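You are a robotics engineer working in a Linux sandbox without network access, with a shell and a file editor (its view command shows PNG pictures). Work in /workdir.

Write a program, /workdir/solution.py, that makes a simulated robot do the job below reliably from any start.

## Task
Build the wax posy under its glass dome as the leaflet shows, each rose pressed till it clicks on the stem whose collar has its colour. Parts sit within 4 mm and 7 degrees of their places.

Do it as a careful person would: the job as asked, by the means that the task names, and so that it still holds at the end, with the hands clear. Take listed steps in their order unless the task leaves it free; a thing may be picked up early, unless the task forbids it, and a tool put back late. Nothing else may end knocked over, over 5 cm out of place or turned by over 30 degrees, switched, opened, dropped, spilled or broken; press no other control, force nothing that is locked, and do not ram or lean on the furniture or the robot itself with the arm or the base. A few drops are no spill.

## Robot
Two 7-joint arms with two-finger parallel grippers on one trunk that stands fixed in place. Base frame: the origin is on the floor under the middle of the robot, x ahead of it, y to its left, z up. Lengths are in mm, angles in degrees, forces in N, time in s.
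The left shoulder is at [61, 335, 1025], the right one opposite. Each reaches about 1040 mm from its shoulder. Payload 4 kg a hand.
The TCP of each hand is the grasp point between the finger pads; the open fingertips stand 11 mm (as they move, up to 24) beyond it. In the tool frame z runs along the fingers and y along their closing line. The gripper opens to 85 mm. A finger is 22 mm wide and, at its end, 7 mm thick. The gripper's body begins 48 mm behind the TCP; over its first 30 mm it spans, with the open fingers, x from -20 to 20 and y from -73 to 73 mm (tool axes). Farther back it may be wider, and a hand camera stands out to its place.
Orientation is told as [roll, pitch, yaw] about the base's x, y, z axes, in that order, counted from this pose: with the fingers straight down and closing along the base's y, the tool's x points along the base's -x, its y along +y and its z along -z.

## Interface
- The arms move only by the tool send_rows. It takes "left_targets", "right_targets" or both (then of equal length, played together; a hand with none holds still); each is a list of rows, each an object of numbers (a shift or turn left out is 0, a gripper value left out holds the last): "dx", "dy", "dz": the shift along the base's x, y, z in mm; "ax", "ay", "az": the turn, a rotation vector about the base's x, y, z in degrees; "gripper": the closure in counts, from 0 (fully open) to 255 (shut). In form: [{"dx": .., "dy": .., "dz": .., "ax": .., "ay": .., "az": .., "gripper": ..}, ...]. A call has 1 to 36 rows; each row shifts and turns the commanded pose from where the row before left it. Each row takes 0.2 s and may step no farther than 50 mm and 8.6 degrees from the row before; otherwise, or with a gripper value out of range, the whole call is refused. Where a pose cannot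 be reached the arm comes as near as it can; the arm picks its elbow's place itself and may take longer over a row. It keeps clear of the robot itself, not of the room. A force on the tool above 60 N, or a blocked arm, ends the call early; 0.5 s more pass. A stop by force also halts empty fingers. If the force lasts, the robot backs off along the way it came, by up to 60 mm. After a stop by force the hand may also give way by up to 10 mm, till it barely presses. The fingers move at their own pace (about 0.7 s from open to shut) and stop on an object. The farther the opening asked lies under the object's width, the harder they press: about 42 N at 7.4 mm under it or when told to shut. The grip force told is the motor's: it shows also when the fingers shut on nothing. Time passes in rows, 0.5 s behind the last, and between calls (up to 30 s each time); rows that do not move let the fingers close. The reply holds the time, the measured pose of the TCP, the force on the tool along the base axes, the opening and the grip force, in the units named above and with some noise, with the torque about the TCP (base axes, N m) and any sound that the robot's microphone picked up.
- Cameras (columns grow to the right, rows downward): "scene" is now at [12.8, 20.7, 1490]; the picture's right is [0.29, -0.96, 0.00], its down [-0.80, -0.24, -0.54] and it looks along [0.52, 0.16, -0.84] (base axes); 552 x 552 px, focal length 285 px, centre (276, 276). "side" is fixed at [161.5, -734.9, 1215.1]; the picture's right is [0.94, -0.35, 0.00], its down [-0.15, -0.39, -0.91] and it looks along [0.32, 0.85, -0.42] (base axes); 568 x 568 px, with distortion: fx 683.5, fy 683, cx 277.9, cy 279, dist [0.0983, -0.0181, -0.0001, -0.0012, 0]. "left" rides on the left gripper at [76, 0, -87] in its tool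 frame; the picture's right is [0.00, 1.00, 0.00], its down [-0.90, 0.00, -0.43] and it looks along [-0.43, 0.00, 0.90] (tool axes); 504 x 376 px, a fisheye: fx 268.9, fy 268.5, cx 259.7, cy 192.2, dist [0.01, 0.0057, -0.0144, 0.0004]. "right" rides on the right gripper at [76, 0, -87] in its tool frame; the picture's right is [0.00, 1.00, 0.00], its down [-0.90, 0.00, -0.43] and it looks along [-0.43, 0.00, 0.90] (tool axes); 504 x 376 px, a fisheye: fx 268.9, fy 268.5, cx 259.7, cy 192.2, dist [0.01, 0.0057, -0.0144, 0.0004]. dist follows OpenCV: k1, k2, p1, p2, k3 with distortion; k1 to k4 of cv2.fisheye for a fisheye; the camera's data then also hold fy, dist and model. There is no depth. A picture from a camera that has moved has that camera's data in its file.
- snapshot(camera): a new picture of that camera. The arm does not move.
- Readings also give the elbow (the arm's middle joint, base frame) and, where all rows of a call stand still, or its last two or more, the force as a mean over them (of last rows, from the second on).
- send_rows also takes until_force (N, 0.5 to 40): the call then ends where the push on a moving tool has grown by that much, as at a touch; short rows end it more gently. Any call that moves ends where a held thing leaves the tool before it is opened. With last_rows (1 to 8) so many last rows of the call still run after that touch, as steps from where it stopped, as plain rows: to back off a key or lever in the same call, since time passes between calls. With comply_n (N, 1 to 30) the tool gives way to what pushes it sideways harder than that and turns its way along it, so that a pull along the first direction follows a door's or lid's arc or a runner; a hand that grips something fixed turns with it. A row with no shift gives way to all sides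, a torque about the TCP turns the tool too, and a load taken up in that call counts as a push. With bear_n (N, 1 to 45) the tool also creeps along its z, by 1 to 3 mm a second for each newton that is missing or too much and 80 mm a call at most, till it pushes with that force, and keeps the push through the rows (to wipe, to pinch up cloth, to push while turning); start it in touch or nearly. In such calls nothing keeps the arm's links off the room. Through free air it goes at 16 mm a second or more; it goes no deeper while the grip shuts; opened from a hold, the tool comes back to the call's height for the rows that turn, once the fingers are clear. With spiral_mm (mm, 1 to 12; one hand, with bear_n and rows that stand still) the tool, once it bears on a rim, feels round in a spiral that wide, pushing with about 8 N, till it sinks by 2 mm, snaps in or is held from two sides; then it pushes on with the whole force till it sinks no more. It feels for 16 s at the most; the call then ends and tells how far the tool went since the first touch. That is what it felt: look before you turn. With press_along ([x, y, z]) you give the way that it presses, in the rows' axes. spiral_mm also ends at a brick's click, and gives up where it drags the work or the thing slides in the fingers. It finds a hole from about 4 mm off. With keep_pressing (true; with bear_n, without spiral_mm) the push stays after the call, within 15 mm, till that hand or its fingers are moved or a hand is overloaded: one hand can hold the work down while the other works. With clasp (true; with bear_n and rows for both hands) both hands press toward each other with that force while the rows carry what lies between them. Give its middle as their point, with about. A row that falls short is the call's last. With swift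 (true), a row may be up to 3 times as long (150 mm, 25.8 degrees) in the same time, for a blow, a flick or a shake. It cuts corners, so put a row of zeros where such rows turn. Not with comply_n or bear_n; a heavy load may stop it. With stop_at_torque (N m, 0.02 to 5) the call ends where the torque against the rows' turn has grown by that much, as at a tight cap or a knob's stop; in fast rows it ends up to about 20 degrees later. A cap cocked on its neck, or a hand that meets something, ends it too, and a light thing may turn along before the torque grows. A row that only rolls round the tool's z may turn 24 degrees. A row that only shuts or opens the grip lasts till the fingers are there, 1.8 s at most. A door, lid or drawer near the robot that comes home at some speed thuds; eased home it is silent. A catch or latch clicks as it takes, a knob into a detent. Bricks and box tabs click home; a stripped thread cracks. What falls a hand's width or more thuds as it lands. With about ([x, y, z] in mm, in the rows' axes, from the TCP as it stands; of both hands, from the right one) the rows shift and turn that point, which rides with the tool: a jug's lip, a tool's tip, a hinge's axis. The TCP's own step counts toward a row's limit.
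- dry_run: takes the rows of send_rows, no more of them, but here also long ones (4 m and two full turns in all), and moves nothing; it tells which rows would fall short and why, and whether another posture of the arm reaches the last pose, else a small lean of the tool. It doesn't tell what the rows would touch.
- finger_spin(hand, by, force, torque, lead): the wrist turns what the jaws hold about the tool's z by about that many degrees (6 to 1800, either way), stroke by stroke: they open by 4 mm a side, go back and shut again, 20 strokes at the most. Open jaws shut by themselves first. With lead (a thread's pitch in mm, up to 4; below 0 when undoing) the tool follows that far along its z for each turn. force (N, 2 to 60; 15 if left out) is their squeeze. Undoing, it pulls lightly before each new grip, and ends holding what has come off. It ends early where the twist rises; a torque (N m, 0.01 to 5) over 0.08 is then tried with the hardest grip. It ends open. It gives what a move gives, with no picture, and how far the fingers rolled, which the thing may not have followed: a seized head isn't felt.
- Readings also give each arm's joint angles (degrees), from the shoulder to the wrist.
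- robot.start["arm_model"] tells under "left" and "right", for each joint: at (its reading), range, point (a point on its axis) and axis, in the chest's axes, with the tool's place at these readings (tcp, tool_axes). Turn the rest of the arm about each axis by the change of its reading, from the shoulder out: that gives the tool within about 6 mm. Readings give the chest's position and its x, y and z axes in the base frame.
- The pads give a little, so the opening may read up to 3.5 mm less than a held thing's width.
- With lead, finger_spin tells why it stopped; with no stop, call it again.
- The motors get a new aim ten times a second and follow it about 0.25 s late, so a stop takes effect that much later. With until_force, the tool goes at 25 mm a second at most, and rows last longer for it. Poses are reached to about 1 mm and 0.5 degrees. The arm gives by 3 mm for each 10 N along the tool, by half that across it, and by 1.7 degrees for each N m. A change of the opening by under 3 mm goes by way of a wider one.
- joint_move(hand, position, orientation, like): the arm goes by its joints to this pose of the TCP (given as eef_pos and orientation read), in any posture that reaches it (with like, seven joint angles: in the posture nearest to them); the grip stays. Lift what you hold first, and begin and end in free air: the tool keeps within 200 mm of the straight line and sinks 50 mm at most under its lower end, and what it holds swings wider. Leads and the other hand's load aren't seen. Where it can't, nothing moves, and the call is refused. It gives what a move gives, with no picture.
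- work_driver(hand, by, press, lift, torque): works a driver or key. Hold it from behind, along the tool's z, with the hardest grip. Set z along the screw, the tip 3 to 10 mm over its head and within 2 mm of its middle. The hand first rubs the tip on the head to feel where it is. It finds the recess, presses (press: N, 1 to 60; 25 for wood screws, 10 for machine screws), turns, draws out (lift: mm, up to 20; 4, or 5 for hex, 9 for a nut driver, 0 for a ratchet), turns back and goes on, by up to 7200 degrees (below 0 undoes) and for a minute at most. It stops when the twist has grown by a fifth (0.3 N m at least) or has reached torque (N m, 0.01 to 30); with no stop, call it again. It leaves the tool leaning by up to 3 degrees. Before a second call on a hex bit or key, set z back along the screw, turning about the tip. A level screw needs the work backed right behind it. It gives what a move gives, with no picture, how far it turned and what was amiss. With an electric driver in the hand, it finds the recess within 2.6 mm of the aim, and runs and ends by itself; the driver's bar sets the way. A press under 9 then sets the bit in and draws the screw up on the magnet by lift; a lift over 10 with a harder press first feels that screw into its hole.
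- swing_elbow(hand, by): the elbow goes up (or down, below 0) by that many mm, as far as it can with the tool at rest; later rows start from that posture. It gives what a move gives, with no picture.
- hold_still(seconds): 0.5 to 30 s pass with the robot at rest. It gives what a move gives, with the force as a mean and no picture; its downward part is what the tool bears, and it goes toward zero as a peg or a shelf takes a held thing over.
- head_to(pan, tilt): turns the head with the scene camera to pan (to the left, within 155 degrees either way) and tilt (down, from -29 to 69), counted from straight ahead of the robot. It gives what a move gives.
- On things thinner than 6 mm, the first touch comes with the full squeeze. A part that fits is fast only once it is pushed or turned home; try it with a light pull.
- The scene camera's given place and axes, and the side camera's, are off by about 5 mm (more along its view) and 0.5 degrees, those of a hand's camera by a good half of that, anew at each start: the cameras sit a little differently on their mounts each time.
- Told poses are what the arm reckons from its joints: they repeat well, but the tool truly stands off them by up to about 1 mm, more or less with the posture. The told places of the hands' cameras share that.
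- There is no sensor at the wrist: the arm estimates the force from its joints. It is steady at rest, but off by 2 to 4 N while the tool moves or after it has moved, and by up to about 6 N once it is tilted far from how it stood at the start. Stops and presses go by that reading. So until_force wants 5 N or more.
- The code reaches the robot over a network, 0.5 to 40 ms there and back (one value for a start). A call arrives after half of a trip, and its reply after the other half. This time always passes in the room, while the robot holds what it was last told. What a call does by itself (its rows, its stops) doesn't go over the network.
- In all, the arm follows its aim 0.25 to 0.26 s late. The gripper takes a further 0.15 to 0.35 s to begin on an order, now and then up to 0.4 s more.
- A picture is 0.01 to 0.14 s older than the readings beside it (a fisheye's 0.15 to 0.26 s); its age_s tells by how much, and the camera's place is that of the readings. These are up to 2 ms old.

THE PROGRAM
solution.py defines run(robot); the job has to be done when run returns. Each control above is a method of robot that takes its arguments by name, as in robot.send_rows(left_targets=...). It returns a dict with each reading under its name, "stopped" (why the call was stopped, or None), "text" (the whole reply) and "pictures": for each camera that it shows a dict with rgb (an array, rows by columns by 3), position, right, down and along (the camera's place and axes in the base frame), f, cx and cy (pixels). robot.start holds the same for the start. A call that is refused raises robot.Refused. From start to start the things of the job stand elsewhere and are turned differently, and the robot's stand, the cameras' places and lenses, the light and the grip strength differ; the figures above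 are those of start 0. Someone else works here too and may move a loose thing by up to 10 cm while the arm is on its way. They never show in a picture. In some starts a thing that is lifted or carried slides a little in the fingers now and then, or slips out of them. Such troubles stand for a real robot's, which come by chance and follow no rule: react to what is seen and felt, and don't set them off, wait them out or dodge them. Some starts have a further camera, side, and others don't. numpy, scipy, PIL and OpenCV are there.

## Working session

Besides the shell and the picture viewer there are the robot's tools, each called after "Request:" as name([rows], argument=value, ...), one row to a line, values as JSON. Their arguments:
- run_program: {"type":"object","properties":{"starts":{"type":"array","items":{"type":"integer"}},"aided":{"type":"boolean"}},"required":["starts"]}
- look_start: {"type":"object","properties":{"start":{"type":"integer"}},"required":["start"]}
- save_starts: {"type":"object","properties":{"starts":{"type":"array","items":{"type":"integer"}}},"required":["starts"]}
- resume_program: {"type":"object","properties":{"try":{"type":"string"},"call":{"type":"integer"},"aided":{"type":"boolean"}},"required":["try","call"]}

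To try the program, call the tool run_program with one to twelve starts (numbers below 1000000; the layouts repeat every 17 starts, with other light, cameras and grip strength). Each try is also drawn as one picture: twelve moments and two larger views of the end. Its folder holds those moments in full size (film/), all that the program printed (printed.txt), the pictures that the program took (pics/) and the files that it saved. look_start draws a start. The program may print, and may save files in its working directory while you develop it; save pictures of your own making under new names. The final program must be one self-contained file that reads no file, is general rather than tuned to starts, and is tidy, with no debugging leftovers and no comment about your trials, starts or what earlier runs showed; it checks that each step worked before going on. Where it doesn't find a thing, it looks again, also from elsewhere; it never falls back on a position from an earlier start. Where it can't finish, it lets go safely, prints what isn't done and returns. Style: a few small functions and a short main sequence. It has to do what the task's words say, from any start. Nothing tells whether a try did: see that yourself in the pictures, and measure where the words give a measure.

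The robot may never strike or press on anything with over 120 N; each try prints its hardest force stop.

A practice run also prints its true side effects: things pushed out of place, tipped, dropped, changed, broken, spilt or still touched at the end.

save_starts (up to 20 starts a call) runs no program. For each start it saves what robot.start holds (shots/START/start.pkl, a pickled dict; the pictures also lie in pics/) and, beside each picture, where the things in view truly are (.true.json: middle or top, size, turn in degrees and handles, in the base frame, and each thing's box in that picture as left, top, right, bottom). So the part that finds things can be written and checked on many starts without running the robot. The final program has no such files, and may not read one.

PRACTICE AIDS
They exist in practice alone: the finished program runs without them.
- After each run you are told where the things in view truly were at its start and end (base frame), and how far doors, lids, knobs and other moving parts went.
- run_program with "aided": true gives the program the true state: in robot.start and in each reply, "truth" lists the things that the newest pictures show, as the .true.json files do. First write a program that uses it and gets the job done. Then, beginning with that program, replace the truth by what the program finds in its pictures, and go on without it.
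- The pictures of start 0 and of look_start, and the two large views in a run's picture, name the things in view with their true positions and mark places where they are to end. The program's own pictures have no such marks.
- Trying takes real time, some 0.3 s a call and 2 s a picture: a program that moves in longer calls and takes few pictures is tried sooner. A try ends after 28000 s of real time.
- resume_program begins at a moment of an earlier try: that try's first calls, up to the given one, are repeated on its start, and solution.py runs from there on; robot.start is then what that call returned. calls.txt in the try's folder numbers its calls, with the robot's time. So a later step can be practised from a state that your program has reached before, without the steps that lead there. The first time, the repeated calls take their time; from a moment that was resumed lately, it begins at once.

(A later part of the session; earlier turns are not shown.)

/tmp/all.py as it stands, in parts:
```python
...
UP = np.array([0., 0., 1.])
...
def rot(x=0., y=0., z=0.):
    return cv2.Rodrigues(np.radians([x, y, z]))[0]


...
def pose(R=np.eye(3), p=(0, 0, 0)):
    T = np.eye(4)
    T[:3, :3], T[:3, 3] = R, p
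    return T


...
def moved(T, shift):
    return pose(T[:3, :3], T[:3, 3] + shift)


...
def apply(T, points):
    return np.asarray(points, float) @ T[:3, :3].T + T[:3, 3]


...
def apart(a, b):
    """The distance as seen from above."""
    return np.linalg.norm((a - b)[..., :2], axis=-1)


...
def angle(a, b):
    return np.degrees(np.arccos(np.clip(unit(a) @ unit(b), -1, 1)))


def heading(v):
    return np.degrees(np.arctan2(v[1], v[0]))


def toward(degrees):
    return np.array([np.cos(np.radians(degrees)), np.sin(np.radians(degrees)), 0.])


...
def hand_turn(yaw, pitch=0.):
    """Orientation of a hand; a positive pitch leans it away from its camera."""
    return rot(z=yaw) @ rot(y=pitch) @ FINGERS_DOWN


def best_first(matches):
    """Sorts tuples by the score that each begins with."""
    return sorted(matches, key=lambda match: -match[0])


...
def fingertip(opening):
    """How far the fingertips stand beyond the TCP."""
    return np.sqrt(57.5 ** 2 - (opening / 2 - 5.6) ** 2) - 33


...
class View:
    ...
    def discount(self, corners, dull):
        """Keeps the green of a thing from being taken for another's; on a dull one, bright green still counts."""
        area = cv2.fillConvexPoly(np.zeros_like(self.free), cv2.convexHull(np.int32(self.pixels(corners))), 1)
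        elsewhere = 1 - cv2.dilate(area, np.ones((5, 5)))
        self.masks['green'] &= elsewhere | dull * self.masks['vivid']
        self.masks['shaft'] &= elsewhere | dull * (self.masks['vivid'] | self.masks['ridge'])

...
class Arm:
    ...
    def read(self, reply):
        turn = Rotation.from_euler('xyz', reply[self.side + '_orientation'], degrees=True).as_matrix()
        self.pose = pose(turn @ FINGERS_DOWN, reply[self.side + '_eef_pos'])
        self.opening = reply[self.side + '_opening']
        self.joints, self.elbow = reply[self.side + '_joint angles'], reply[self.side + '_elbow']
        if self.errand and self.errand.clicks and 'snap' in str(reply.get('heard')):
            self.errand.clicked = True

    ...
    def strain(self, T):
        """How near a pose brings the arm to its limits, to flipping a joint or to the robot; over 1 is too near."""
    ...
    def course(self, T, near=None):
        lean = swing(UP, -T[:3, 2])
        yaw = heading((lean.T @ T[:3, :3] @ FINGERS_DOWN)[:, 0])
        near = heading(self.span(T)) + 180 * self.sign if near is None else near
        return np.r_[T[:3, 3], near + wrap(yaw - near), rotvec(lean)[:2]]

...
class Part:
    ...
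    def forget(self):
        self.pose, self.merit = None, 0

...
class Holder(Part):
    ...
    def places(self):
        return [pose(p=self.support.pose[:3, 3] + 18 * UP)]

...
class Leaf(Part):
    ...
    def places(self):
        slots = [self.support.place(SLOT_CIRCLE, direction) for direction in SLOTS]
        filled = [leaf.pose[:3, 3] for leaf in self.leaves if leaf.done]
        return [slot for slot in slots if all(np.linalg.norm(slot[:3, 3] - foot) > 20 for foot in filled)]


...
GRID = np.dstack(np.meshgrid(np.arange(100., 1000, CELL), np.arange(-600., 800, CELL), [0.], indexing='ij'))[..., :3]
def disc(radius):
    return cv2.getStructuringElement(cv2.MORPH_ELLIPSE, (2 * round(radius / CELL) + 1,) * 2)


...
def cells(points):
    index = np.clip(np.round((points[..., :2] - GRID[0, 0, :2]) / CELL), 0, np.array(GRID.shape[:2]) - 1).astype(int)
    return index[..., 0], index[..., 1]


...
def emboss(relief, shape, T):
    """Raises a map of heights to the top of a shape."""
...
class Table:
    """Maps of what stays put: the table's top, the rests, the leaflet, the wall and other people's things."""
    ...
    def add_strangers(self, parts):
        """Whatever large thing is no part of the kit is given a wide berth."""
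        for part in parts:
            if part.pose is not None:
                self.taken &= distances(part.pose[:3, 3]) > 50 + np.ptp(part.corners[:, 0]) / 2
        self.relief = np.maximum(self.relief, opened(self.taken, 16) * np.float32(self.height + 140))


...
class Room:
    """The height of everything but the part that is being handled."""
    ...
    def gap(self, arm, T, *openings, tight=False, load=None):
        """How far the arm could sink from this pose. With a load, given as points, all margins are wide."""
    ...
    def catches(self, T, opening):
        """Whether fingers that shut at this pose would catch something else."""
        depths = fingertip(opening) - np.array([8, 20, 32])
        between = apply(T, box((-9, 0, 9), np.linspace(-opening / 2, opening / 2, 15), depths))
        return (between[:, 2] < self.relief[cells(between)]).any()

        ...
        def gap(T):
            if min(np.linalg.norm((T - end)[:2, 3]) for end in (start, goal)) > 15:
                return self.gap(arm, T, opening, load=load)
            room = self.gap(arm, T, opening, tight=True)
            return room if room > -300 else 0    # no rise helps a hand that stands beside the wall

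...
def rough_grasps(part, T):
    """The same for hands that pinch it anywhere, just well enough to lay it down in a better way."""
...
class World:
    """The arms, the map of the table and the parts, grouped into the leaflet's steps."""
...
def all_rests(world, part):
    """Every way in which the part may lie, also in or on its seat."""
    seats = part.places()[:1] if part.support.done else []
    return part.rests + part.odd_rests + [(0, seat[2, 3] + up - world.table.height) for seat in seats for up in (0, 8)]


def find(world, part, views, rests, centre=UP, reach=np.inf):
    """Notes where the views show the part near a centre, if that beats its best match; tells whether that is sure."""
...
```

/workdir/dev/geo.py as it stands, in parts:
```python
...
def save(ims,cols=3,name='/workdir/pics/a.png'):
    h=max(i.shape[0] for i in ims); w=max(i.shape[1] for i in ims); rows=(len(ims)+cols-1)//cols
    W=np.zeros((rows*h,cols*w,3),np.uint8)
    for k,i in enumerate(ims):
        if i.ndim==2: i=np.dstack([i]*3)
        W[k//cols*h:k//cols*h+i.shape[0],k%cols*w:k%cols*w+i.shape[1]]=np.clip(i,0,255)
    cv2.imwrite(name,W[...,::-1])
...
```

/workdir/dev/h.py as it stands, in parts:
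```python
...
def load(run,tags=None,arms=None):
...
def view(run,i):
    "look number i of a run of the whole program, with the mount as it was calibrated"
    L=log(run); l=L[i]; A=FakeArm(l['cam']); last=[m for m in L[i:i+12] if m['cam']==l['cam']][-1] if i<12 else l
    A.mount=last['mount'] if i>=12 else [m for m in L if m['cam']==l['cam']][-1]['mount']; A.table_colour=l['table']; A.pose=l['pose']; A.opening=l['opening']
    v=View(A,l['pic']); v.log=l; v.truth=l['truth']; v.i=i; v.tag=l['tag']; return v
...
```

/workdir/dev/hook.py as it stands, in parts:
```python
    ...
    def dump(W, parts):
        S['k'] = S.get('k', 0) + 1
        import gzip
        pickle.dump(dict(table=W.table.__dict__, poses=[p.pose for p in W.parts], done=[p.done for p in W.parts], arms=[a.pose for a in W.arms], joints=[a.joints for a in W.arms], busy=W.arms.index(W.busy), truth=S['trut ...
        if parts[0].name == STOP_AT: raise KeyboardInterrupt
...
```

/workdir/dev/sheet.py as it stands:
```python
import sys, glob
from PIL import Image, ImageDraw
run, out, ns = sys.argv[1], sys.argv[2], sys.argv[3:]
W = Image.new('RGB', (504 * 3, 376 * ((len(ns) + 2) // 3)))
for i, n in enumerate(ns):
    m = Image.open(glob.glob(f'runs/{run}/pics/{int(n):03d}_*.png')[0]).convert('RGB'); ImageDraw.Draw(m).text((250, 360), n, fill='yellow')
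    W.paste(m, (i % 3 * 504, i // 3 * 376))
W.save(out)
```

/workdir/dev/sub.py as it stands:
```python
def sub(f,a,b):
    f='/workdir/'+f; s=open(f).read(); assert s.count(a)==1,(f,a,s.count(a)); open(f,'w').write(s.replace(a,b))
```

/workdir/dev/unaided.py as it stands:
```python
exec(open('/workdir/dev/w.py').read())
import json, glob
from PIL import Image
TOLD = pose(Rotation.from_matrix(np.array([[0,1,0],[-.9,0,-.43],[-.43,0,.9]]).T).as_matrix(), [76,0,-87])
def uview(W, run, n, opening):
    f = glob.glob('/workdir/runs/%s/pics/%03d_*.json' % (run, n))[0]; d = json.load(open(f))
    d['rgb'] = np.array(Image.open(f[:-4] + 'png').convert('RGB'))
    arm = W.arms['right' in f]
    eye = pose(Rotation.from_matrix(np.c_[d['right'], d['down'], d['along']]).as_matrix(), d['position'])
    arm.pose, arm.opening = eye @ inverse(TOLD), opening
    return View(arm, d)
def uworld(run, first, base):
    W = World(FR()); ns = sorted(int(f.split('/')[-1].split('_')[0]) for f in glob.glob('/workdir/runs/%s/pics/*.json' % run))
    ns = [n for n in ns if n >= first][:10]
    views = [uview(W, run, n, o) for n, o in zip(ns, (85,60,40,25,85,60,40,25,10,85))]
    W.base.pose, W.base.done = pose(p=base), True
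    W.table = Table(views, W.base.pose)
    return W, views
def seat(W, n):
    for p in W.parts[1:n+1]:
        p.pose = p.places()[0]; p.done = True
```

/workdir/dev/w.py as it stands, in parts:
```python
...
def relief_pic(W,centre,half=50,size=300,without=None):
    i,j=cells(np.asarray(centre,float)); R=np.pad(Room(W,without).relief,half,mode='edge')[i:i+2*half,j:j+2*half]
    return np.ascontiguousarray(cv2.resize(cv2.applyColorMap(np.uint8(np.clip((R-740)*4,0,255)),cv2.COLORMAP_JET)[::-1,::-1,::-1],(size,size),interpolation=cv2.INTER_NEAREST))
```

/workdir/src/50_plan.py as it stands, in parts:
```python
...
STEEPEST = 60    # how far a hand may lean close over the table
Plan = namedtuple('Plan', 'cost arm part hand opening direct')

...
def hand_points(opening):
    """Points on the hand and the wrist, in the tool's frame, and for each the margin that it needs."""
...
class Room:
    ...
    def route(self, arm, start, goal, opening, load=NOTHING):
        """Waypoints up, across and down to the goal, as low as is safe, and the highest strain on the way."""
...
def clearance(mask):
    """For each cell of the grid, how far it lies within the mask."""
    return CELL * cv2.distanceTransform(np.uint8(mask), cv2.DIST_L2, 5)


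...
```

```bash
cd /workdir; cat > dev/u2.py <<'EOF'
exec(open('/workdir/dev/unaided.py').read())
W, views = uworld('038_start185066', 389, [450, 50, 740]); seat(W, 1)
L = W.steps[1]
slots = L[0].places()
for want, leaf in zip(([411,50],[470,16]), L):
    leaf.pose = min(slots, key=lambda s: np.linalg.norm(s[:2,3]-np.array(want))); leaf.done = True
def disc_(view):
    for part in W.parts:
        if part.done and isinstance(part, (Holder, Leaf)):
            view.discount(apply(part.pose, part.corners), part is W.holder)
    return view
for v in views: disc_(v)
for p in sorted([p for p in W.parts if not p.done], key=lambda p: -p.width):
    find(W, p, views, p.rests) or find(W, p, views, all_rests(W, p))
    if p.pose is not None: print(p.name, '%.2f'%p.score, apply(p.pose, p.mark), angle(p.pose[:3,2], UP))
    else: print(p.name, None)
W.table.add_strangers(W.parts)
p = L[2]
mark = apply(p.pose, p.mark); p.forget()
for ns in ((455,461,467),(474,480,486)):
    vs = [disc_(uview(W, '038_start185066', n, 85)) for n in ns]
    r = any(find(W, p, vs, all_rests(W, p), mark, reach) for reach in (25,150))
    print(r, '%.2f'%p.score, apply(p.pose, (0,6,24)), p.pose[:3,:3].round(2).tolist())
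W.busy = W.arms[1]; W.arms[1].pose = pose(hand_turn(0), [500,-20,895]); W.arms[0].pose = W.arms[0].parking
pickle.dump((W.table.__dict__, [q.pose for q in W.parts], [q.done for q in W.parts]), open('/tmp/u2.pkl','wb'))
room = Room(W, p)
G = list(rough_grasps(p, p.pose))
res = []
for c,h,o in G:
    for a in W.arms:
        if a.strain(h) < 1:
            res.append((room.gap(a,h,o,o-10,tight=True), room.catches(h,o), c, o, a.side, a.course(h).round()))
res.sort(key=lambda r:-r[0])
print(len(G), len(res))
for r in res[:15]: print(r)
Image.fromarray(relief_pic(W, [480,-10,0], 50, 600, without=None)).save('pics/r.png')
EOF
time python3 dev/u2.py
```

```text
yellow rose 0.82 [ 296.11 -244.61  763.  ] 0.00011459665254114654
red rose 0.89 [329.73 -29.1  763.  ] 0.00011459665254114654
pink rose 0.98 [ 330.64 -171.33  773.  ] 0.00011459665254114654
white rose 0.96 [316.37  44.88 763.  ] 0.00011459665254114654
leaf 0.61 [484.75  -6.01 757.3 ] 52.65203081371039
dome 0.91 [456.87 343.95 914.  ] 0.00011459665254114654
yellow stem 0.49 [462.08 -65.29 777.55] 0.6585257179016422
red stem 0.49 [ 452.43 -144.22  790.93] 0.31853421171261026
pink stem 0.56 [ 457.35 -104.84  803.49] 0.0690992756083569
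white stem 0.65 [ 448.02 -184.06  831.42] 0.388935513880885
False 0.72 [479.65  -9.24 750.76] [[0.89, -0.13, 0.44], [-0.19, 0.77, 0.61], [-0.42, -0.63, 0.65]]
True 0.85 [479.98  -8.74 750.37] [[0.87, -0.11, 0.48], [-0.27, 0.71, 0.65], [-0.41, -0.69, 0.59]]
5760 7228
(np.float64(-10.30687956637155), np.True_, np.float64(10.356323673463985), np.float64(37.11449073514714), 'right', array([ 488.,  -14.,  771., -265.,   44.,   13.]))
(np.float64(-10.30687956637155), np.True_, np.float64(10.356323673463983), np.float64(37.11449073514714), 'right', array([488., -14., 771., -85.,  44.,  13.]))
(np.float64(-10.525652017047605), np.False_, np.float64(10.996057792748875), np.float64(39.11490873335135), 'right', array([ 485.,  -20.,  768., -267.,   30.,   13.]))
(np.float64(-10.525652017047605), np.False_, np.float64(10.996057792748875), np.float64(39.11490873335135), 'right', array([485., -20., 768., -87.,  30.,  13.]))
(np.float64(-10.665956458220194), np.False_, np.float64(13.996057792748875), np.float64(34.11490873335135), 'right', array([ 485.,  -20.,  768., -267.,   30.,   13.]))
(np.float64(-10.665956458220194), np.False_, np.float64(13.996057792748875), np.float64(34.11490873335135), 'right', array([485., -20., 768., -87.,  30.,  13.]))
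(np.float64(-11.36094932114429), np.False_, np.float64(13.356323673463985), np.float64(32.11449073514714), 'right', array([ 488.,  -14.,  771., -265.,   44.,   13.]))
(np.float64(-11.36094932114429), np.False_, np.float64(13.356323673463983), np.float64(32.11449073514714), 'right', array([488., -14., 771., -85.,  44.,  13.]))
(np.float64(-11.4377688946754), np.False_, np.float64(8.923894711026113), np.float64(35.01552701620916), 'left', array([482., -22., 770., 258.,  32.,   4.]))
(np.float64(-11.4377688946754), np.False_, np.float64(8.923894711026113), np.float64(35.01552701620916), 'right', array([ 482.,  -22.,  770., -102.,   32.,    4.]))
(np.float64(-11.502877887004388), np.False_, np.float64(11.923894711026113), np.float64(30.015527016209163), 'left', array([482., -22., 770., 258.,  32.,   4.]))
(np.float64(-11.502877887004388), np.False_, np.float64(11.923894711026113), np.float64(30.015527016209163), 'right', array([ 482.,  -22.,  770., -102.,   32.,    4.]))
(np.float64(-11.549841443981109), np.False_, np.float64(11.356323673463985), np.float64(41.076669234302585), 'right', array([ 486.,  -18.,  766., -265.,   44.,   13.]))
(np.float64(-11.609124518486624), np.True_, np.float64(8.996057792748875), np.float64(36.764303387537254), 'left', array([488.,  -9., 773.,  93.,  30.,  13.]))
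(np.float64(-11.609124518486624), np.True_, np.float64(8.996057792748875), np.float64(36.764303387537254), 'right', array([ 488.,   -9.,  773., -267.,   30.,   13.]))
real	1m8.924s
user	1m8.223s
sys	0m0.431s
```

```bash
cd /workdir; cp -r src dev/src_v3; cat src/10_geometry.py | sed -n '1,200p'; grep -n "def fingertip" -A22 src/*.py | cut -d- -f3- | head -40; for r in 037_start24192 037_start202568; do ls runs/$r/pics | grep png | sort -n | tr '\n' ' ' | sed 's/.png//g; s/_right/r/g; s/_left/l/g'; echo; done
```

```text
"""Builds the wax posy: holder, leaves, stems, roses and dome, in the leaflet's order.

The hands' cameras map the table and find each part by fitting its shape to the pictures. A part is gripped so that it
can go straight to its seat, or else is first laid down where that is possible. Over the seat both the hold and the
seat are measured, the part is felt home, and a last picture checks it. A rose that leans or a holder that has turned
is set right where it stands. After any mishap all is looked at anew.

Lengths are in mm, angles in degrees, poses are 4x4 matrices in the base frame.
"""
from collections import namedtuple
from functools import cache, cached_property
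from heapq import merge
from itertools import chain, islice, product
from operator import itemgetter

import cv2
import numpy as np
from scipy.spatial.transform import Rotation
from scipy.stats import siegelslopes

# ---------------------------------------------------------------- the kit, as the leaflet shows it

# For each colour: the stem's length and the heading of its socket seen from above (None is the middle one).
STEMS = {'yellow': (42, 240), 'red': (55, 120), 'pink': (68, 0), 'white': (97, None)}
SLOTS = (60, 180, 300)
SOCKET_CIRCLE, SLOT_CIRCLE = 29.1, 32.1
KIT_RADIUS = 470    # what lies farther from the base belongs to other work
WAX = {'yellow': 'yellow', 'red': 'rosy', 'pink': 'rosy', 'white': 'white'}

# ---------------------------------------------------------------- geometry

UP = np.array([0., 0., 1.])
FINGERS_DOWN = np.diag([-1., 1., -1.])


def rot(x=0., y=0., z=0.):
    return cv2.Rodrigues(np.radians([x, y, z]))[0]


def rotvec(R):
    return Rotation.from_matrix(R).as_rotvec(degrees=True)


def pose(R=np.eye(3), p=(0, 0, 0)):
    T = np.eye(4)
    T[:3, :3], T[:3, 3] = R, p
    return T


def inverse(T):
    return pose(T[:3, :3].T, -T[:3, :3].T @ T[:3, 3])


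def moved(T, shift):
    return pose(T[:3, :3], T[:3, 3] + shift)


def turned(T, R, pivot):
    return pose(R, pivot - R @ pivot) @ T


def apply(T, points):
    return np.asarray(points, float) @ T[:3, :3].T + T[:3, 3]


def shift_between(a, b):
    return np.linalg.norm((a - b)[:3, 3])


def turn_between(a, b):
    return np.linalg.norm(rotvec(a[:3, :3].T @ b[:3, :3]))


def apart(a, b):
    """The distance as seen from above."""
    return np.linalg.norm((a - b)[..., :2], axis=-1)


def unit(v):
    return v / (np.linalg.norm(v, axis=-1, keepdims=True) + 1e-12)


def angle(a, b):
    return np.degrees(np.arccos(np.clip(unit(a) @ unit(b), -1, 1)))


def heading(v):
    return np.degrees(np.arctan2(v[1], v[0]))


def toward(degrees):
    return np.array([np.cos(np.radians(degrees)), np.sin(np.radians(degrees)), 0.])


def wrap(degrees, period=360):
    return (degrees + period / 2) % period - period / 2


def swing(a, b):
    """The shortest rotation that takes direction a to direction b."""
    axis = np.cross(a, b)
    return rot(*(unit(axis) if np.linalg.norm(axis) > 1e-9 else np.array([1., 0, 0])) * angle(a, b))


def hand_turn(yaw, pitch=0.):
    """Orientation of a hand; a positive pitch leans it away from its camera."""
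    return rot(z=yaw) @ rot(y=pitch) @ FINGERS_DOWN


def best_first(matches):
    """Sorts tuples by the score that each begins with."""
    return sorted(matches, key=lambda match: -match[0])


src/15_shapes.py:21:def fingertip(opening):
    """How far the fingertips stand beyond the TCP."""
    return np.sqrt(57.5 ** 2 - (opening / 2 - 5.6) ** 2) - 33


def finger_boxes(opening):
    """Lower and upper corners, in the tool's frame, of boxes that hold the fingers, their links and the palm."""
    y, z = opening / 2, fingertip(opening)
    one = np.array([[(-11, y, z - 38), (11, y + 7, z)], [(-8, y + 7, z - 38), (8, y + 14, z - 6)],
                    [(-19.5, y + 2, z - 66), (19.5, y + 32, z - 33)],
                    [(-19.5, min(y, 12), -100), (19.5, 60 + 0.15 * opening, z - 50)]])
    return np.vstack([one, np.sort(mirrored(one, 1), axis=1), [[(-20, -38, -100), (20, 38, -46)]]])


PAD_EDGE = np.array([(11, 0, z) for z in np.linspace(-37.7, -10, 6)] + [(0, 0, 0)]
                    + [(5.6, 0, -5.4) + 5.4 * toward(a)[[0, 2, 1]] for a in range(0, 91, 15)])
PAD_FACE = np.vstack([PAD_EDGE, mirrored(PAD_EDGE, 0)])


def pad_shape(view):
    """The dark rubber and the light edge of both finger pads."""
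    at = np.array([0, view.opening / 2 + 0.15, fingertip(view.opening)])
    one = [Piece('rubber', np.vstack([PAD_FACE, PAD_FACE + [0, 1.35, 0]]) + at),
000l 000r 000_scene 000_side 016l 024l 031l 038l 045l 056r 063r 070r 076r 083r 090r 100r 103r 114r 117r 130r 139r 143r 174l 180l 187l 201r 205r 215r 218r 232r 241r 244r 277l 283l 289l 302r 305r 315r 318r 321r 324r 338r 346r 350r 381l 388l 394l 416r 419r 450l 457l 463l 472l 475l 485l 488l 501l 511r 517r 523r 531r 534r 544r 547r 559r 563r 571r 574r 584r 587r 599r 603r 611r 615r 631l 637l 643l 650l 659r 665r 671r 677r 683r 690r 698r 701r 710r 714r 731r 735r 746l 750l 761r 767r 773r 785l 788l 801r 807r 813r 822r 825r 858l 864l 870l 882r 885r 915l 921l 927l 943r 946r 956r 959r 971r 975r 981r 987r 993r 1003r 1006r 1016r 1019r 1032r 1040r 1043r 1052r 1055r 1068r 1076r 1079r 1088r 1091r 1103r 1114l 1117l 1127l 1130l 1149l 1157l 1160l 1169l 1172l 1184l 
000l 000r 000_scene 000_side 016l 024l 031l 038l 045l 058r 064r 071r 078r 085r 092r 102r 106r 116r 119r 133r 139r 146r 153r 162r 165r 175r 179r 193r 202r 206r 237l 243l 249l 263r 266r 277r 280r 283r 297r 309l 312l 340l 346l 352l 361l 364l 373l 377l 390l 398l 402l 411l 414l 426l 431l 439l 442l 456l 462l 468l 474l 484r 490r 496r 502r 508r 515r 521r 527r 533r 542r 545r 554r 557r 560r 570r 573r 576r 588r 592r 600r 603r 613r 616r 634r 638r 650l 653l 669l 675l 681l 687l 696r 702r 709r 715r 721r 727r 739l 742l 755l 761l 767l 773l 783r 789r 795r 801r 807r 813r 820r 826r 832r 843l 846l 859l 865l 871l 878l 887r 893r 900r 906r 912r 918r 924r 930r 936r 949l 952l 961l 964l 976l 980l 988l 991l 1001l 1004l 1016l 1028r 1031r 1040r 1043r 1055r 1063r 1066r 1075r 1078r 1089r 1095r 1102r 1110r 1114r 1123r 1126r 1138r 1147l 1153l 1159l 1167l 1170l 1180l 1183l 1196l 
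```

```bash
cd /workdir; cat > dev/p1.py <<'EOF'
exec(open('/workdir/dev/sub.py').read())
sub('src/50_plan.py', "Plan = namedtuple('Plan', 'cost arm part hand opening direct')",
 "Plan = namedtuple('Plan', 'cost arm part hand opening direct stroke', defaults=[()])")
s = open('src/50_plan.py').read().rstrip('\n') + '''


def slides(room, part, tops):
    """Headings and lengths by which the part, given as points on its top, can slide into the open; the best first."""
    level = room.relief - room.world.table.height
    free, inside = clearance(abs(level) < 1), clearance(level > -1)
    grips, options = apply(part.pose, part.grip + np.outer(part.pinches[:4], UP)), []
    for direction, length in product(range(0, 360, 10), range(20, 130, 15)):
        shift = length * toward(direction)
        swept = tops + np.linspace(0, shift, 15)[:, None]
        hits = (room.relief[cells(swept)] > tops[:, 2] - 2).mean(1)
        gain = min(30, free[cells(grips + shift)].max()) - free[cells(grips)].max()
        if gain > 5 and hits.max() < hits[0] + 0.1 and inside[cells(swept[-1])].min() > 12:
            options.append((gain - length / 8 - 60 * hits.mean(), direction, length))
    return best_first(options)


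def stroke(room, arm, R, tops, direction, length):
    """Poses in which shut fingers, turned by R, skim along and push the points, and how high they have to keep."""
    tip = apply(pose(R), hand_points(0)[0])
    tip = tip[tip[:, 2] < tip[:, 2].min() + 8]
    tip, way = (tip - tip.mean(0)) * (1, 1, 0), toward(direction)
    offsets = (tops - tops.mean(0)) @ rot(z=direction)
    rear = offsets[abs(offsets[:, 1]) < 9, 0].min()
    start = np.r_[tops.mean(0)[:2], room.world.table.height] + (rear - (tip @ way).max() - 4) * way
    first = pose(R, start - fingertip(0) * R[:, 2])
    lowest = apply(first, hand_points(0)[0])[:, 2].min()
    poses, heights = [], []
    for along in np.linspace(0, length + 6, round(length / 8) + 1):
        hand = moved(first, along * way)
        rise = 0.5 - room.gap(arm, hand, 0, tight=True)
        poses.append(moved(hand, rise * UP))
        heights.append(lowest + rise)
        if along < 12 and heights[-1] > tops[offsets[:, 0] < rear + 12, 2].max() - 3 or rise > 15:
            return [], 0
    return poses, np.mean(heights) - room.world.table.height


def shoves(world, part):
    """Ways to slide a part that is hemmed in to where it can be taken."""
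    room, relief = Room(world, part), np.zeros(GRID.shape[:2], np.float32)
    emboss(relief, part.bulk, part.pose)
    tops, options = (GRID + relief[..., None] * UP)[relief > 0], []
    for merit, direction, length in slides(room, part, tops)[:40]:
        for arm, turn, pitch in product(world.arms, range(0, 360, 90), (0, 20, -20)):
            R = hand_turn(direction + turn, pitch)
            strain = arm.strain(pose(R, tops.mean(0)))
            poses, height = stroke(room, arm, R, tops, direction, length) if strain < 0.95 else ([], 0)
            if poses:
                cost = height - merit + abs(pitch) / 5 + 4 * strain ** 4 + 1.5 * (arm is not world.busy)
                options.append(Plan(cost, arm, part, poses[0], 0, False, poses))
    for plan in sorted(options, key=itemgetter(0)):
        there, strain = room.route(plan.arm, plan.arm.pose, moved(plan.hand, 70 * UP), 0)
        if strain < 1.1:
            yield plan, there + [plan.hand, plan.stroke[-1]]

'''
open('src/50_plan.py', 'w').write(s + '\n')
EOF
python3 dev/p1.py; tail -c 200 dev/src_v3/50_plan.py | od -c | tail -3; sed -n 1,12p dev/t10.py
cat > dev/u3.py <<'EOF'
exec(open('/workdir/dev/unaided.py').read())
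def build(run, first, base, seated, name, close, out):
    W, views = uworld(run, first, base); seat(W, 4)
    for p in W.steps[2]:
        if p.name.split()[0] in seated: p.pose = p.places()[0]; p.done = True
    def disc_(view):
        for part in W.parts:
            if part.done and isinstance(part, (Holder, Leaf)):
                view.discount(apply(part.pose, part.corners), part is W.holder)
        return view
    for v in views: disc_(v)
    for p in sorted([p for p in W.parts if not p.done], key=lambda p: -p.width):
        find(W, p, views, p.rests) or find(W, p, views, all_rests(W, p))
    W.table.add_strangers(W.parts)
    p = next(p for p in W.parts if p.name == name)
    print(p.name, '%.2f'%p.score, p.doubtful, apply(p.pose, p.mark), p.pose[:3,2])
    if close:
        mark = apply(p.pose, p.mark); p.forget()
        vs = [disc_(uview(W, run, n, 85)) for n in close]
        any(find(W, p, vs, all_rests(W, p), mark, reach) for reach in (25,150))
        print(p.name, '%.2f'%p.score, apply(p.pose, p.mark), p.pose[:3,2])
    pickle.dump((W.table.__dict__, [q.pose for q in W.parts], [q.done for q in W.parts]), open(out,'wb'))
if sys.argv[1] == 'a': build('037_start24192', 631, [450,50,740], ('yellow','red','white'), 'pink stem', None, '/tmp/u3.pkl')
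else: build('037_start202568', 456, [450,0,740], ('yellow','pink','white'), 'red stem', (521,527,533), '/tmp/u4.pkl')
EOF
(python3 dev/u3.py a & python3 dev/u3.py b; wait)
```

```text
0000260   n   d   ]       +       o   n   w   a   r   d       +       [
0000300   g   o   a   l   ]  \n  \n  \n
0000310
# offline: plans for every part of every surveyed layout (perception from the stored survey)
exec(open('/workdir/dev/t4.py').read().split("if __name__")[0])
class FR:
    Refused=Exception
    start={k:v for s,g in (('left',1),('right',-1)) for k,v in {s+'_orientation':[0,0,90*g],s+'_eef_pos':[390,510*g,1000],s+'_opening':85,s+'_joint angles':[0]*6+[120],s+'_elbow':[0,0,1400]}.items()}
def world_of(a):
    f='/tmp/w%s.pkl'%a; W=World(FR())
    if not os.path.exists(f):
        V=load(SURVEYS[int(a)]); tr=truths(V); V=[v for v in V if v.tag=='survey']
        for A in {v.arm for v in V}: calibrate(A,[v for v in V if v.arm is A])
        W.base.pose=pose(p=np.array([t for t in tr if t['name']=='walnut base'][0]['centre'])-13*UP); W.table=Table(V,W.base.pose)
        for p in W.parts[1:]: find(W,p,V,p.rests)
pink stem 0.50 True [ 482.77 -127.45  741.93] [-0.31 -0.94  0.09]
red stem 0.38 True [463.   -85.24 745.04] [-0.82 -0.57  0.05]
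red stem 0.51 [465.27 -87.06 734.91] [-0.79 -0.62  0.02]
```

```bash
cd /workdir; python3 dev/sheet.py 037_start24192 pics/s.png 671 698 701 710 714 731 ; python3 dev/sheet.py 037_start202568 pics/s2.png 490 521 527 542 545 554; python3 -c "
from PIL import Image
a,b=Image.open('pics/s.png'),Image.open('pics/s2.png'); W=Image.new('RGB',(a.width,a.height+b.height)); W.paste(a,(0,0)); W.paste(b,(0,a.height)); W.save('pics/s.png')"
```

```text
(no output)
```

View /workdir/pics/s.png

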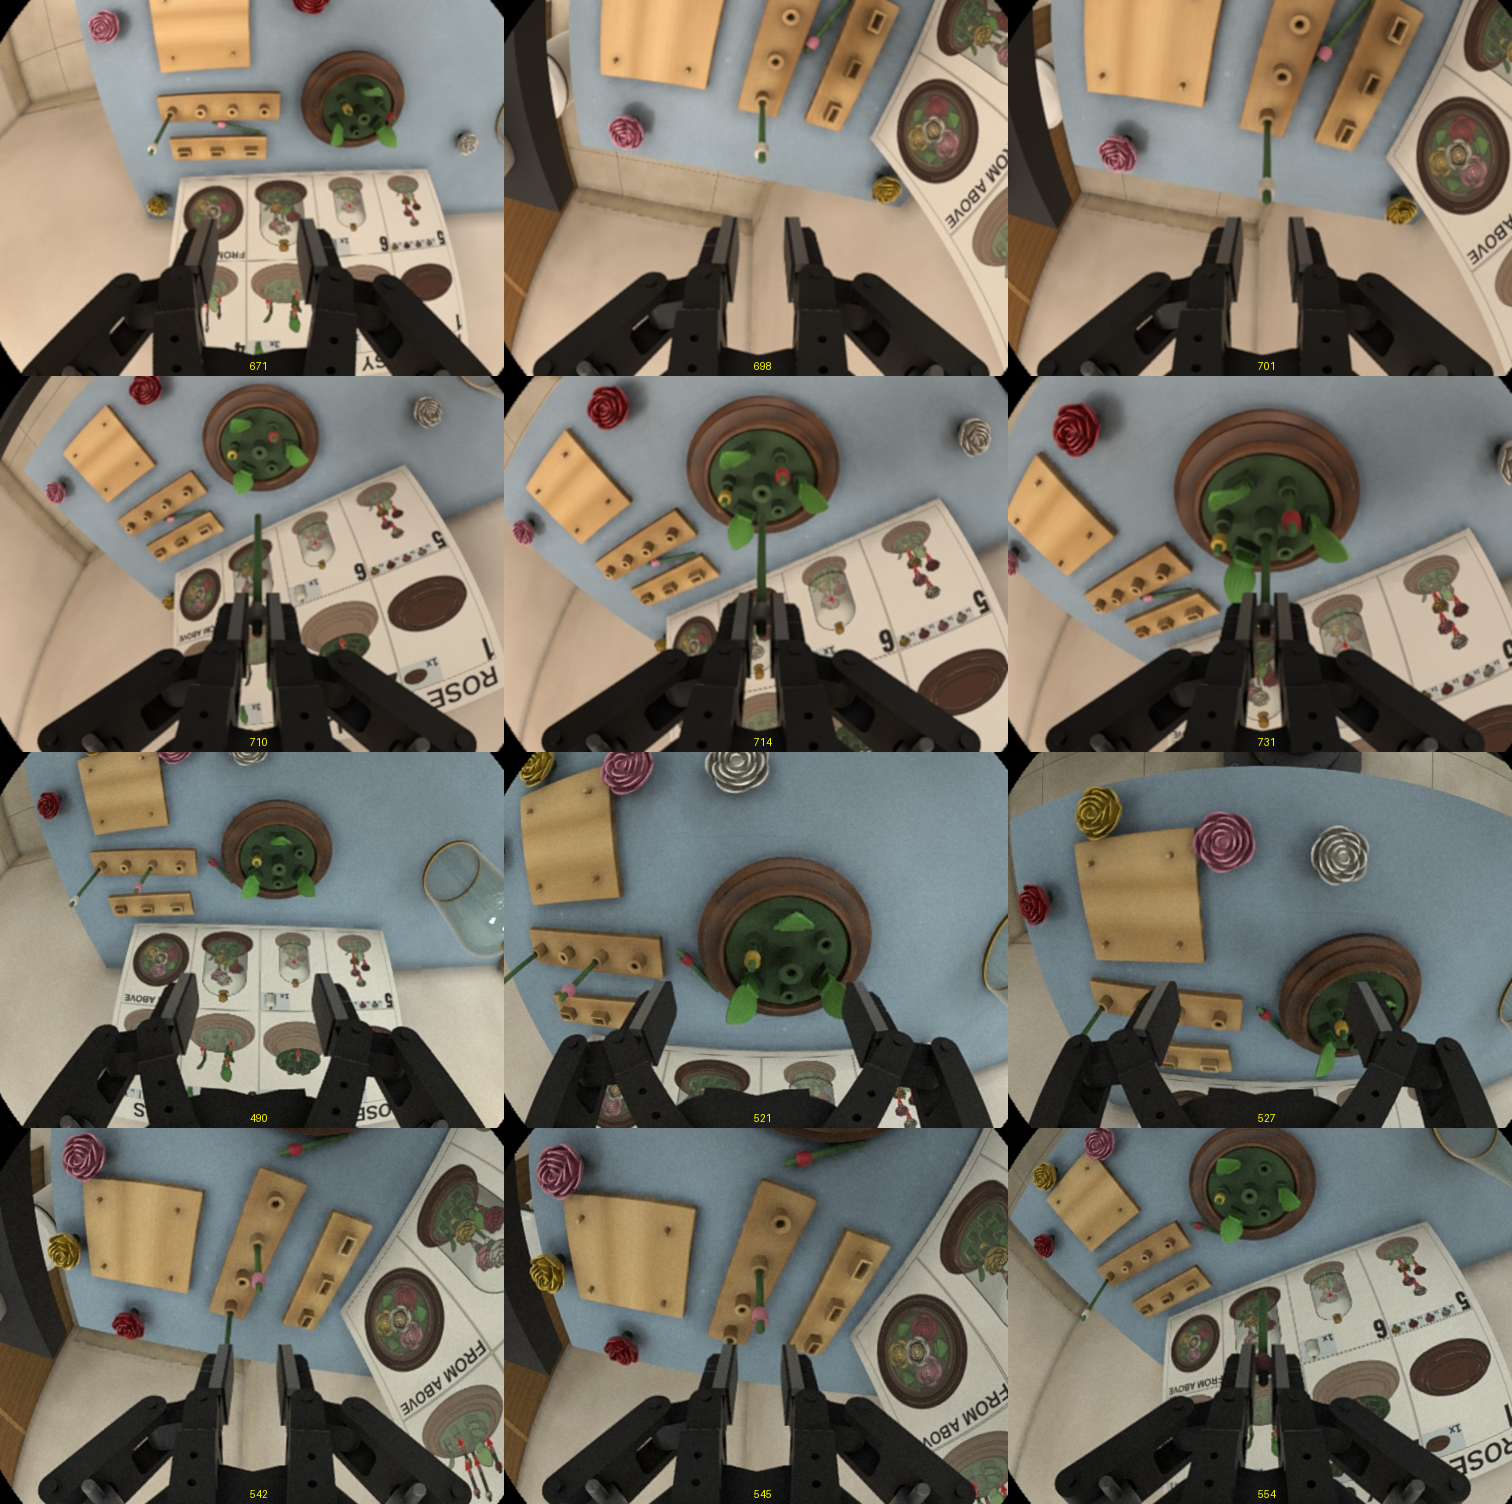

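```bash
cd /workdir; cat > dev/u5.py <<'EOF'
exec(open('/workdir/dev/unaided.py').read())
def load_(f):
    d, poses, done = pickle.load(open(f,'rb')); W = World(FR()); W.table = Table.__new__(Table); W.table.__dict__ = d
    for p,T,x in zip(W.parts, poses, done): p.pose, p.done, p.score = T, x, 0.8
    W.busy = W.arms[1]; W.arms[1].pose = pose(hand_turn(0), [450,-60,895]); W.arms[0].pose = W.arms[0].parking
    return W
if __name__ == '__main__':
  pics = []
  for f, n in (('/tmp/u2.pkl', 4), ('/tmp/u3.pkl', 7), ('/tmp/u4.pkl', 6)):
    W = load_(f); p = W.parts[n]
    low = apply(p.pose, p.corners)[:,2].min(); print(p.name, 'low', low)
    if low < 740: p.pose = moved(p.pose, (740-low)*UP)
    t0 = time.time(); S = list(islice(shoves(W, p), 5)); print('%.1fs' % (time.time()-t0))
    c = apply(p.pose, p.corners).mean(0); im = relief_pic(W, c, 70, 560)
    def px(q): return (int(280 - (q[1]-c[1])*2), int(280 - (q[0]-c[0])*2))
    for k, (pl, way) in enumerate(S):
        tips = np.array([apply(T, (0,0,fingertip(0))) for T in pl.stroke])
        print('  ', pl.arm.side, '%.1f' % pl.cost, pl.arm.course(pl.hand).round(), 'dir %.0f len %.0f' % (heading(tips[-1]-tips[0]), apart(tips[-1], tips[0])), (tips[:,2]-740).round(1))
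        if k < 3: cv2.arrowedLine(im, px(tips[0]), px(tips[-1]), (255,255,255) if k == 0 else (0,0,0), 2, tipLength=0.08)
    pics.append(im)
  Image.fromarray(np.hstack(pics)).save('pics/r.png')
EOF
time python3 dev/u5.py
```

```text
leaf low 736.4191397010404
0.6s
pink stem low 734.4813113819084
0.5s
   right 0.6 [ 482. -156.  774. -100.    0.    0.] dir 80 len 71 [9.8 7.1 3.8 3.8 3.8 3.8 3.8 2.8 2.8]
   right 1.5 [ 482. -156.  774. -280.    0.    0.] dir 80 len 71 [9.8 7.1 3.8 3.8 3.8 3.8 3.8 2.8 2.8]
   left 2.0 [ 482. -156.  774.   80.    0.    0.] dir 80 len 71 [9.8 7.1 3.8 3.8 3.8 3.8 3.8 2.8 2.8]
   right 2.8 [ 481. -159.  774. -190.    0.    0.] dir 80 len 71 [9.8 9.6 9.1 7.1 7.1 4.4 0.8 6.1 7.2]
   left 2.9 [ 482. -156.  774.  260.    0.    0.] dir 80 len 71 [9.8 7.1 3.8 3.8 3.8 3.8 3.8 2.8 2.8]
red stem low 729.9654214871329
0.8s
   right 0.8 [ 434.  -93.  765. -250.    0.    0.] dir 20 len 56 [0.8 0.8 0.8 9.1 9.1 9.1 9.1]
   right 1.2 [ 437. -100.  766.  -70.   19.    7.] dir 20 len 71 [3.  3.  3.  3.  5.1 5.1 5.1 3.  3. ]
   right 1.2 [ 437. -100.  766. -250.   19.    7.] dir 20 len 71 [3.  3.  3.  3.  5.1 5.1 5.1 3.  3. ]
   right 1.4 [ 442.  -91.  767. -260.   20.    3.] dir 10 len 56 [3.7 6.3 7.2 7.2 7.2 3.  3. ]
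   right 1.4 [442. -91. 767. -80.  20.   3.] dir 10 len 56 [3.7 6.3 7.2 7.2 7.2 3.  3. ]
real	0m2.823s
user	0m2.866s
sys	0m0.108s
```

View /workdir/pics/r.png

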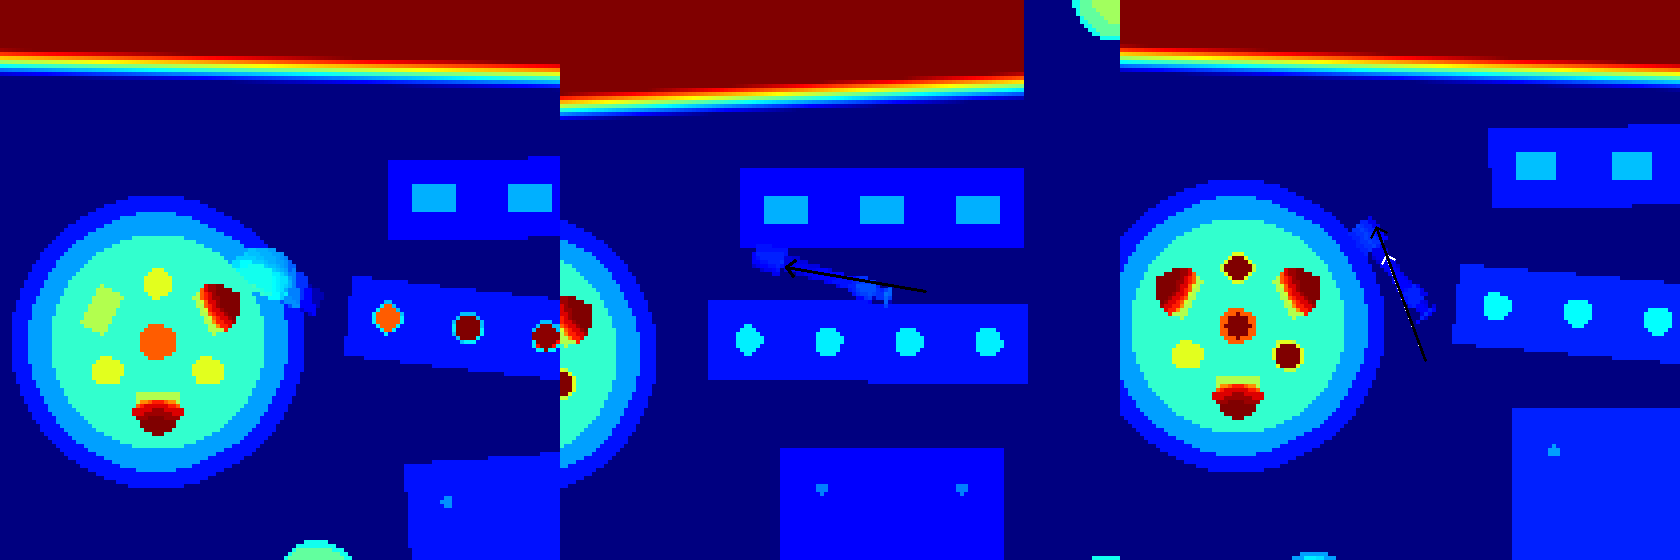

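```bash
cd /workdir; cp dev/src_v3/*.py src/; cat > dev/p1.py <<'EOF'
exec(open('/workdir/dev/sub.py').read())
sub('src/50_plan.py', "Plan = namedtuple('Plan', 'cost arm part hand opening direct')",
 "Plan = namedtuple('Plan', 'cost arm part hand opening direct slide', defaults=[None])")
s = open('src/50_plan.py').read() + '''def slides(room, tops, spots):
    """Spots on a part and shifts that bring them into the open while the points on its top pass freely; best first."""
    level, options = room.relief - room.world.table.height, []
    free, inside = clearance(abs(level) < 1), clearance(level > -1)
    for direction, length in product(range(0, 360, 10), range(15, 130, 15)):
        shifts = np.linspace(0, length * toward(direction), 15)[:, None]
        hits = (room.relief[cells(tops + shifts)] > tops[:, 2] - 2).mean(1)
        gain = min(25, free[cells(spots + shifts[-1])].max()) - free[cells(spots)].max()
        if gain > 5 and hits.max() < hits[0] + 0.15 and inside[cells(tops + shifts[-1])].min() > 12:
            lanes = np.minimum(free[cells(spots + shifts)], 14).mean(0)
            options += [(gain + lane - length / 10 - 20 * hits.mean(), spot, shifts[-1, 0])
                        for lane, spot in zip(lanes, spots)]
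    return best_first(options)


def drags(world, part):
    """Ways to slide a part that is hemmed in, with shut fingertips that bear on it, to where it can be taken."""
    room, relief, floor = Room(world, part), np.zeros(GRID.shape[:2], np.float32), world.table.height
    T = moved(part.pose, max(0, floor - apply(part.pose, part.corners)[:, 2].min()) * UP)
    emboss(relief, part.held_shape, T)
    spots = apply(T, part.grip + np.outer(part.pinches, UP))
    spots[:, 2] = cv2.dilate(relief, disc(6))[cells(spots)]
    tops, options = (GRID + relief[..., None] * UP)[relief > 0], []
    for (merit, spot, shift), arm in product(slides(room, tops, spots)[:30], world.arms):
        sink = room.relief[cells(tops)].max() - floor
        for yaw, pitch in product(range(0, 360, 30), (0, 20, -20)):
            R = hand_turn(yaw, pitch)
            hand = pose(R, spot - fingertip(0) * R[:, 2])
            strain = max(arm.strain(hand), arm.strain(moved(hand, shift)))
            way = [moved(hand, part_way) for part_way in np.linspace(0, shift, 8)]
            if strain < 0.95 and all(room.gap(arm, T, 0, tight=True) > 0 for T in way):
                crowded = np.mean([np.clip(3 - room.gap(arm, T, 0), 0, 6) for T in way])
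                cost = crowded - merit + abs(pitch) / 4 + 4 * strain ** 4 + 1.5 * (arm is not world.busy)
                options.append(Plan(cost, arm, part, hand, 0, False, shift))
    for plan in sorted(options, key=itemgetter(0)):
        there, strain = room.route(plan.arm, plan.arm.pose, moved(plan.hand, 70 * UP), 0)
        if strain < 1.1:
            yield plan, there + [plan.hand, moved(plan.hand, plan.slide)]


'''
open('src/50_plan.py', 'w').write(s)
EOF
python3 dev/p1.py
python3 - <<'EOF'
s=open('/workdir/dev/u5.py').read()
s=s.replace('shoves(W, p)','drags(W, p)').replace("for T in pl.stroke]","for T in (pl.hand, moved(pl.hand, pl.slide))]").replace("    if low < 740: p.pose = moved(p.pose, (740-low)*UP)\n","")
open('/workdir/dev/u5.py','w').write(s)
EOF
time python3 dev/u5.py
```

```text
leaf low 736.4191397010404
2.4s
   right -28.9 [473. -21. 781. -60.   0.   0.] dir -40 len 45 [17. 17.]
   right -28.8 [ 473.  -21.  781. -240.    0.    0.] dir -40 len 45 [17. 17.]
   right -28.5 [473. -21. 781. -60.   0.   0.] dir -30 len 45 [17. 17.]
   right -28.5 [477. -15. 788. -90.   0.   0.] dir -50 len 45 [24. 24.]
   right -28.4 [477. -15. 788. -90.   0.   0.] dir -40 len 45 [24. 24.]
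pink stem low 734.4813113819084
3.3s
   right -19.8 [ 489. -109.  773.  -90.    0.    0.] dir 90 len 45 [9. 9.]
   right -19.0 [ 489. -109.  773. -270.    0.    0.] dir 90 len 45 [9. 9.]
   right -18.2 [492. -99. 772. -90.   0.   0.] dir 90 len 45 [8. 8.]
   left -18.2 [ 489. -109.  773.   90.    0.    0.] dir 90 len 45 [9. 9.]
   right -17.9 [ 486. -118.  777. -240.    0.    0.] dir 80 len 45 [13. 13.]
red stem low 729.9654214871329
2.8s
   right -19.1 [ 465.  -87.  774. -240.    0.    0.] dir 0 len 30 [10. 10.]
   right -19.1 [ 465.  -87.  774. -240.    0.    0.] dir -30 len 30 [10. 10.]
   right -19.1 [ 465.  -87.  774. -150.    0.    0.] dir -30 len 30 [10. 10.]
   right -19.1 [ 465.  -87.  774. -240.    0.    0.] dir -20 len 30 [10. 10.]
   right -19.1 [ 465.  -87.  774. -150.    0.    0.] dir -20 len 30 [10. 10.]
real	0m9.232s
user	0m9.324s
sys	0m0.092s
```

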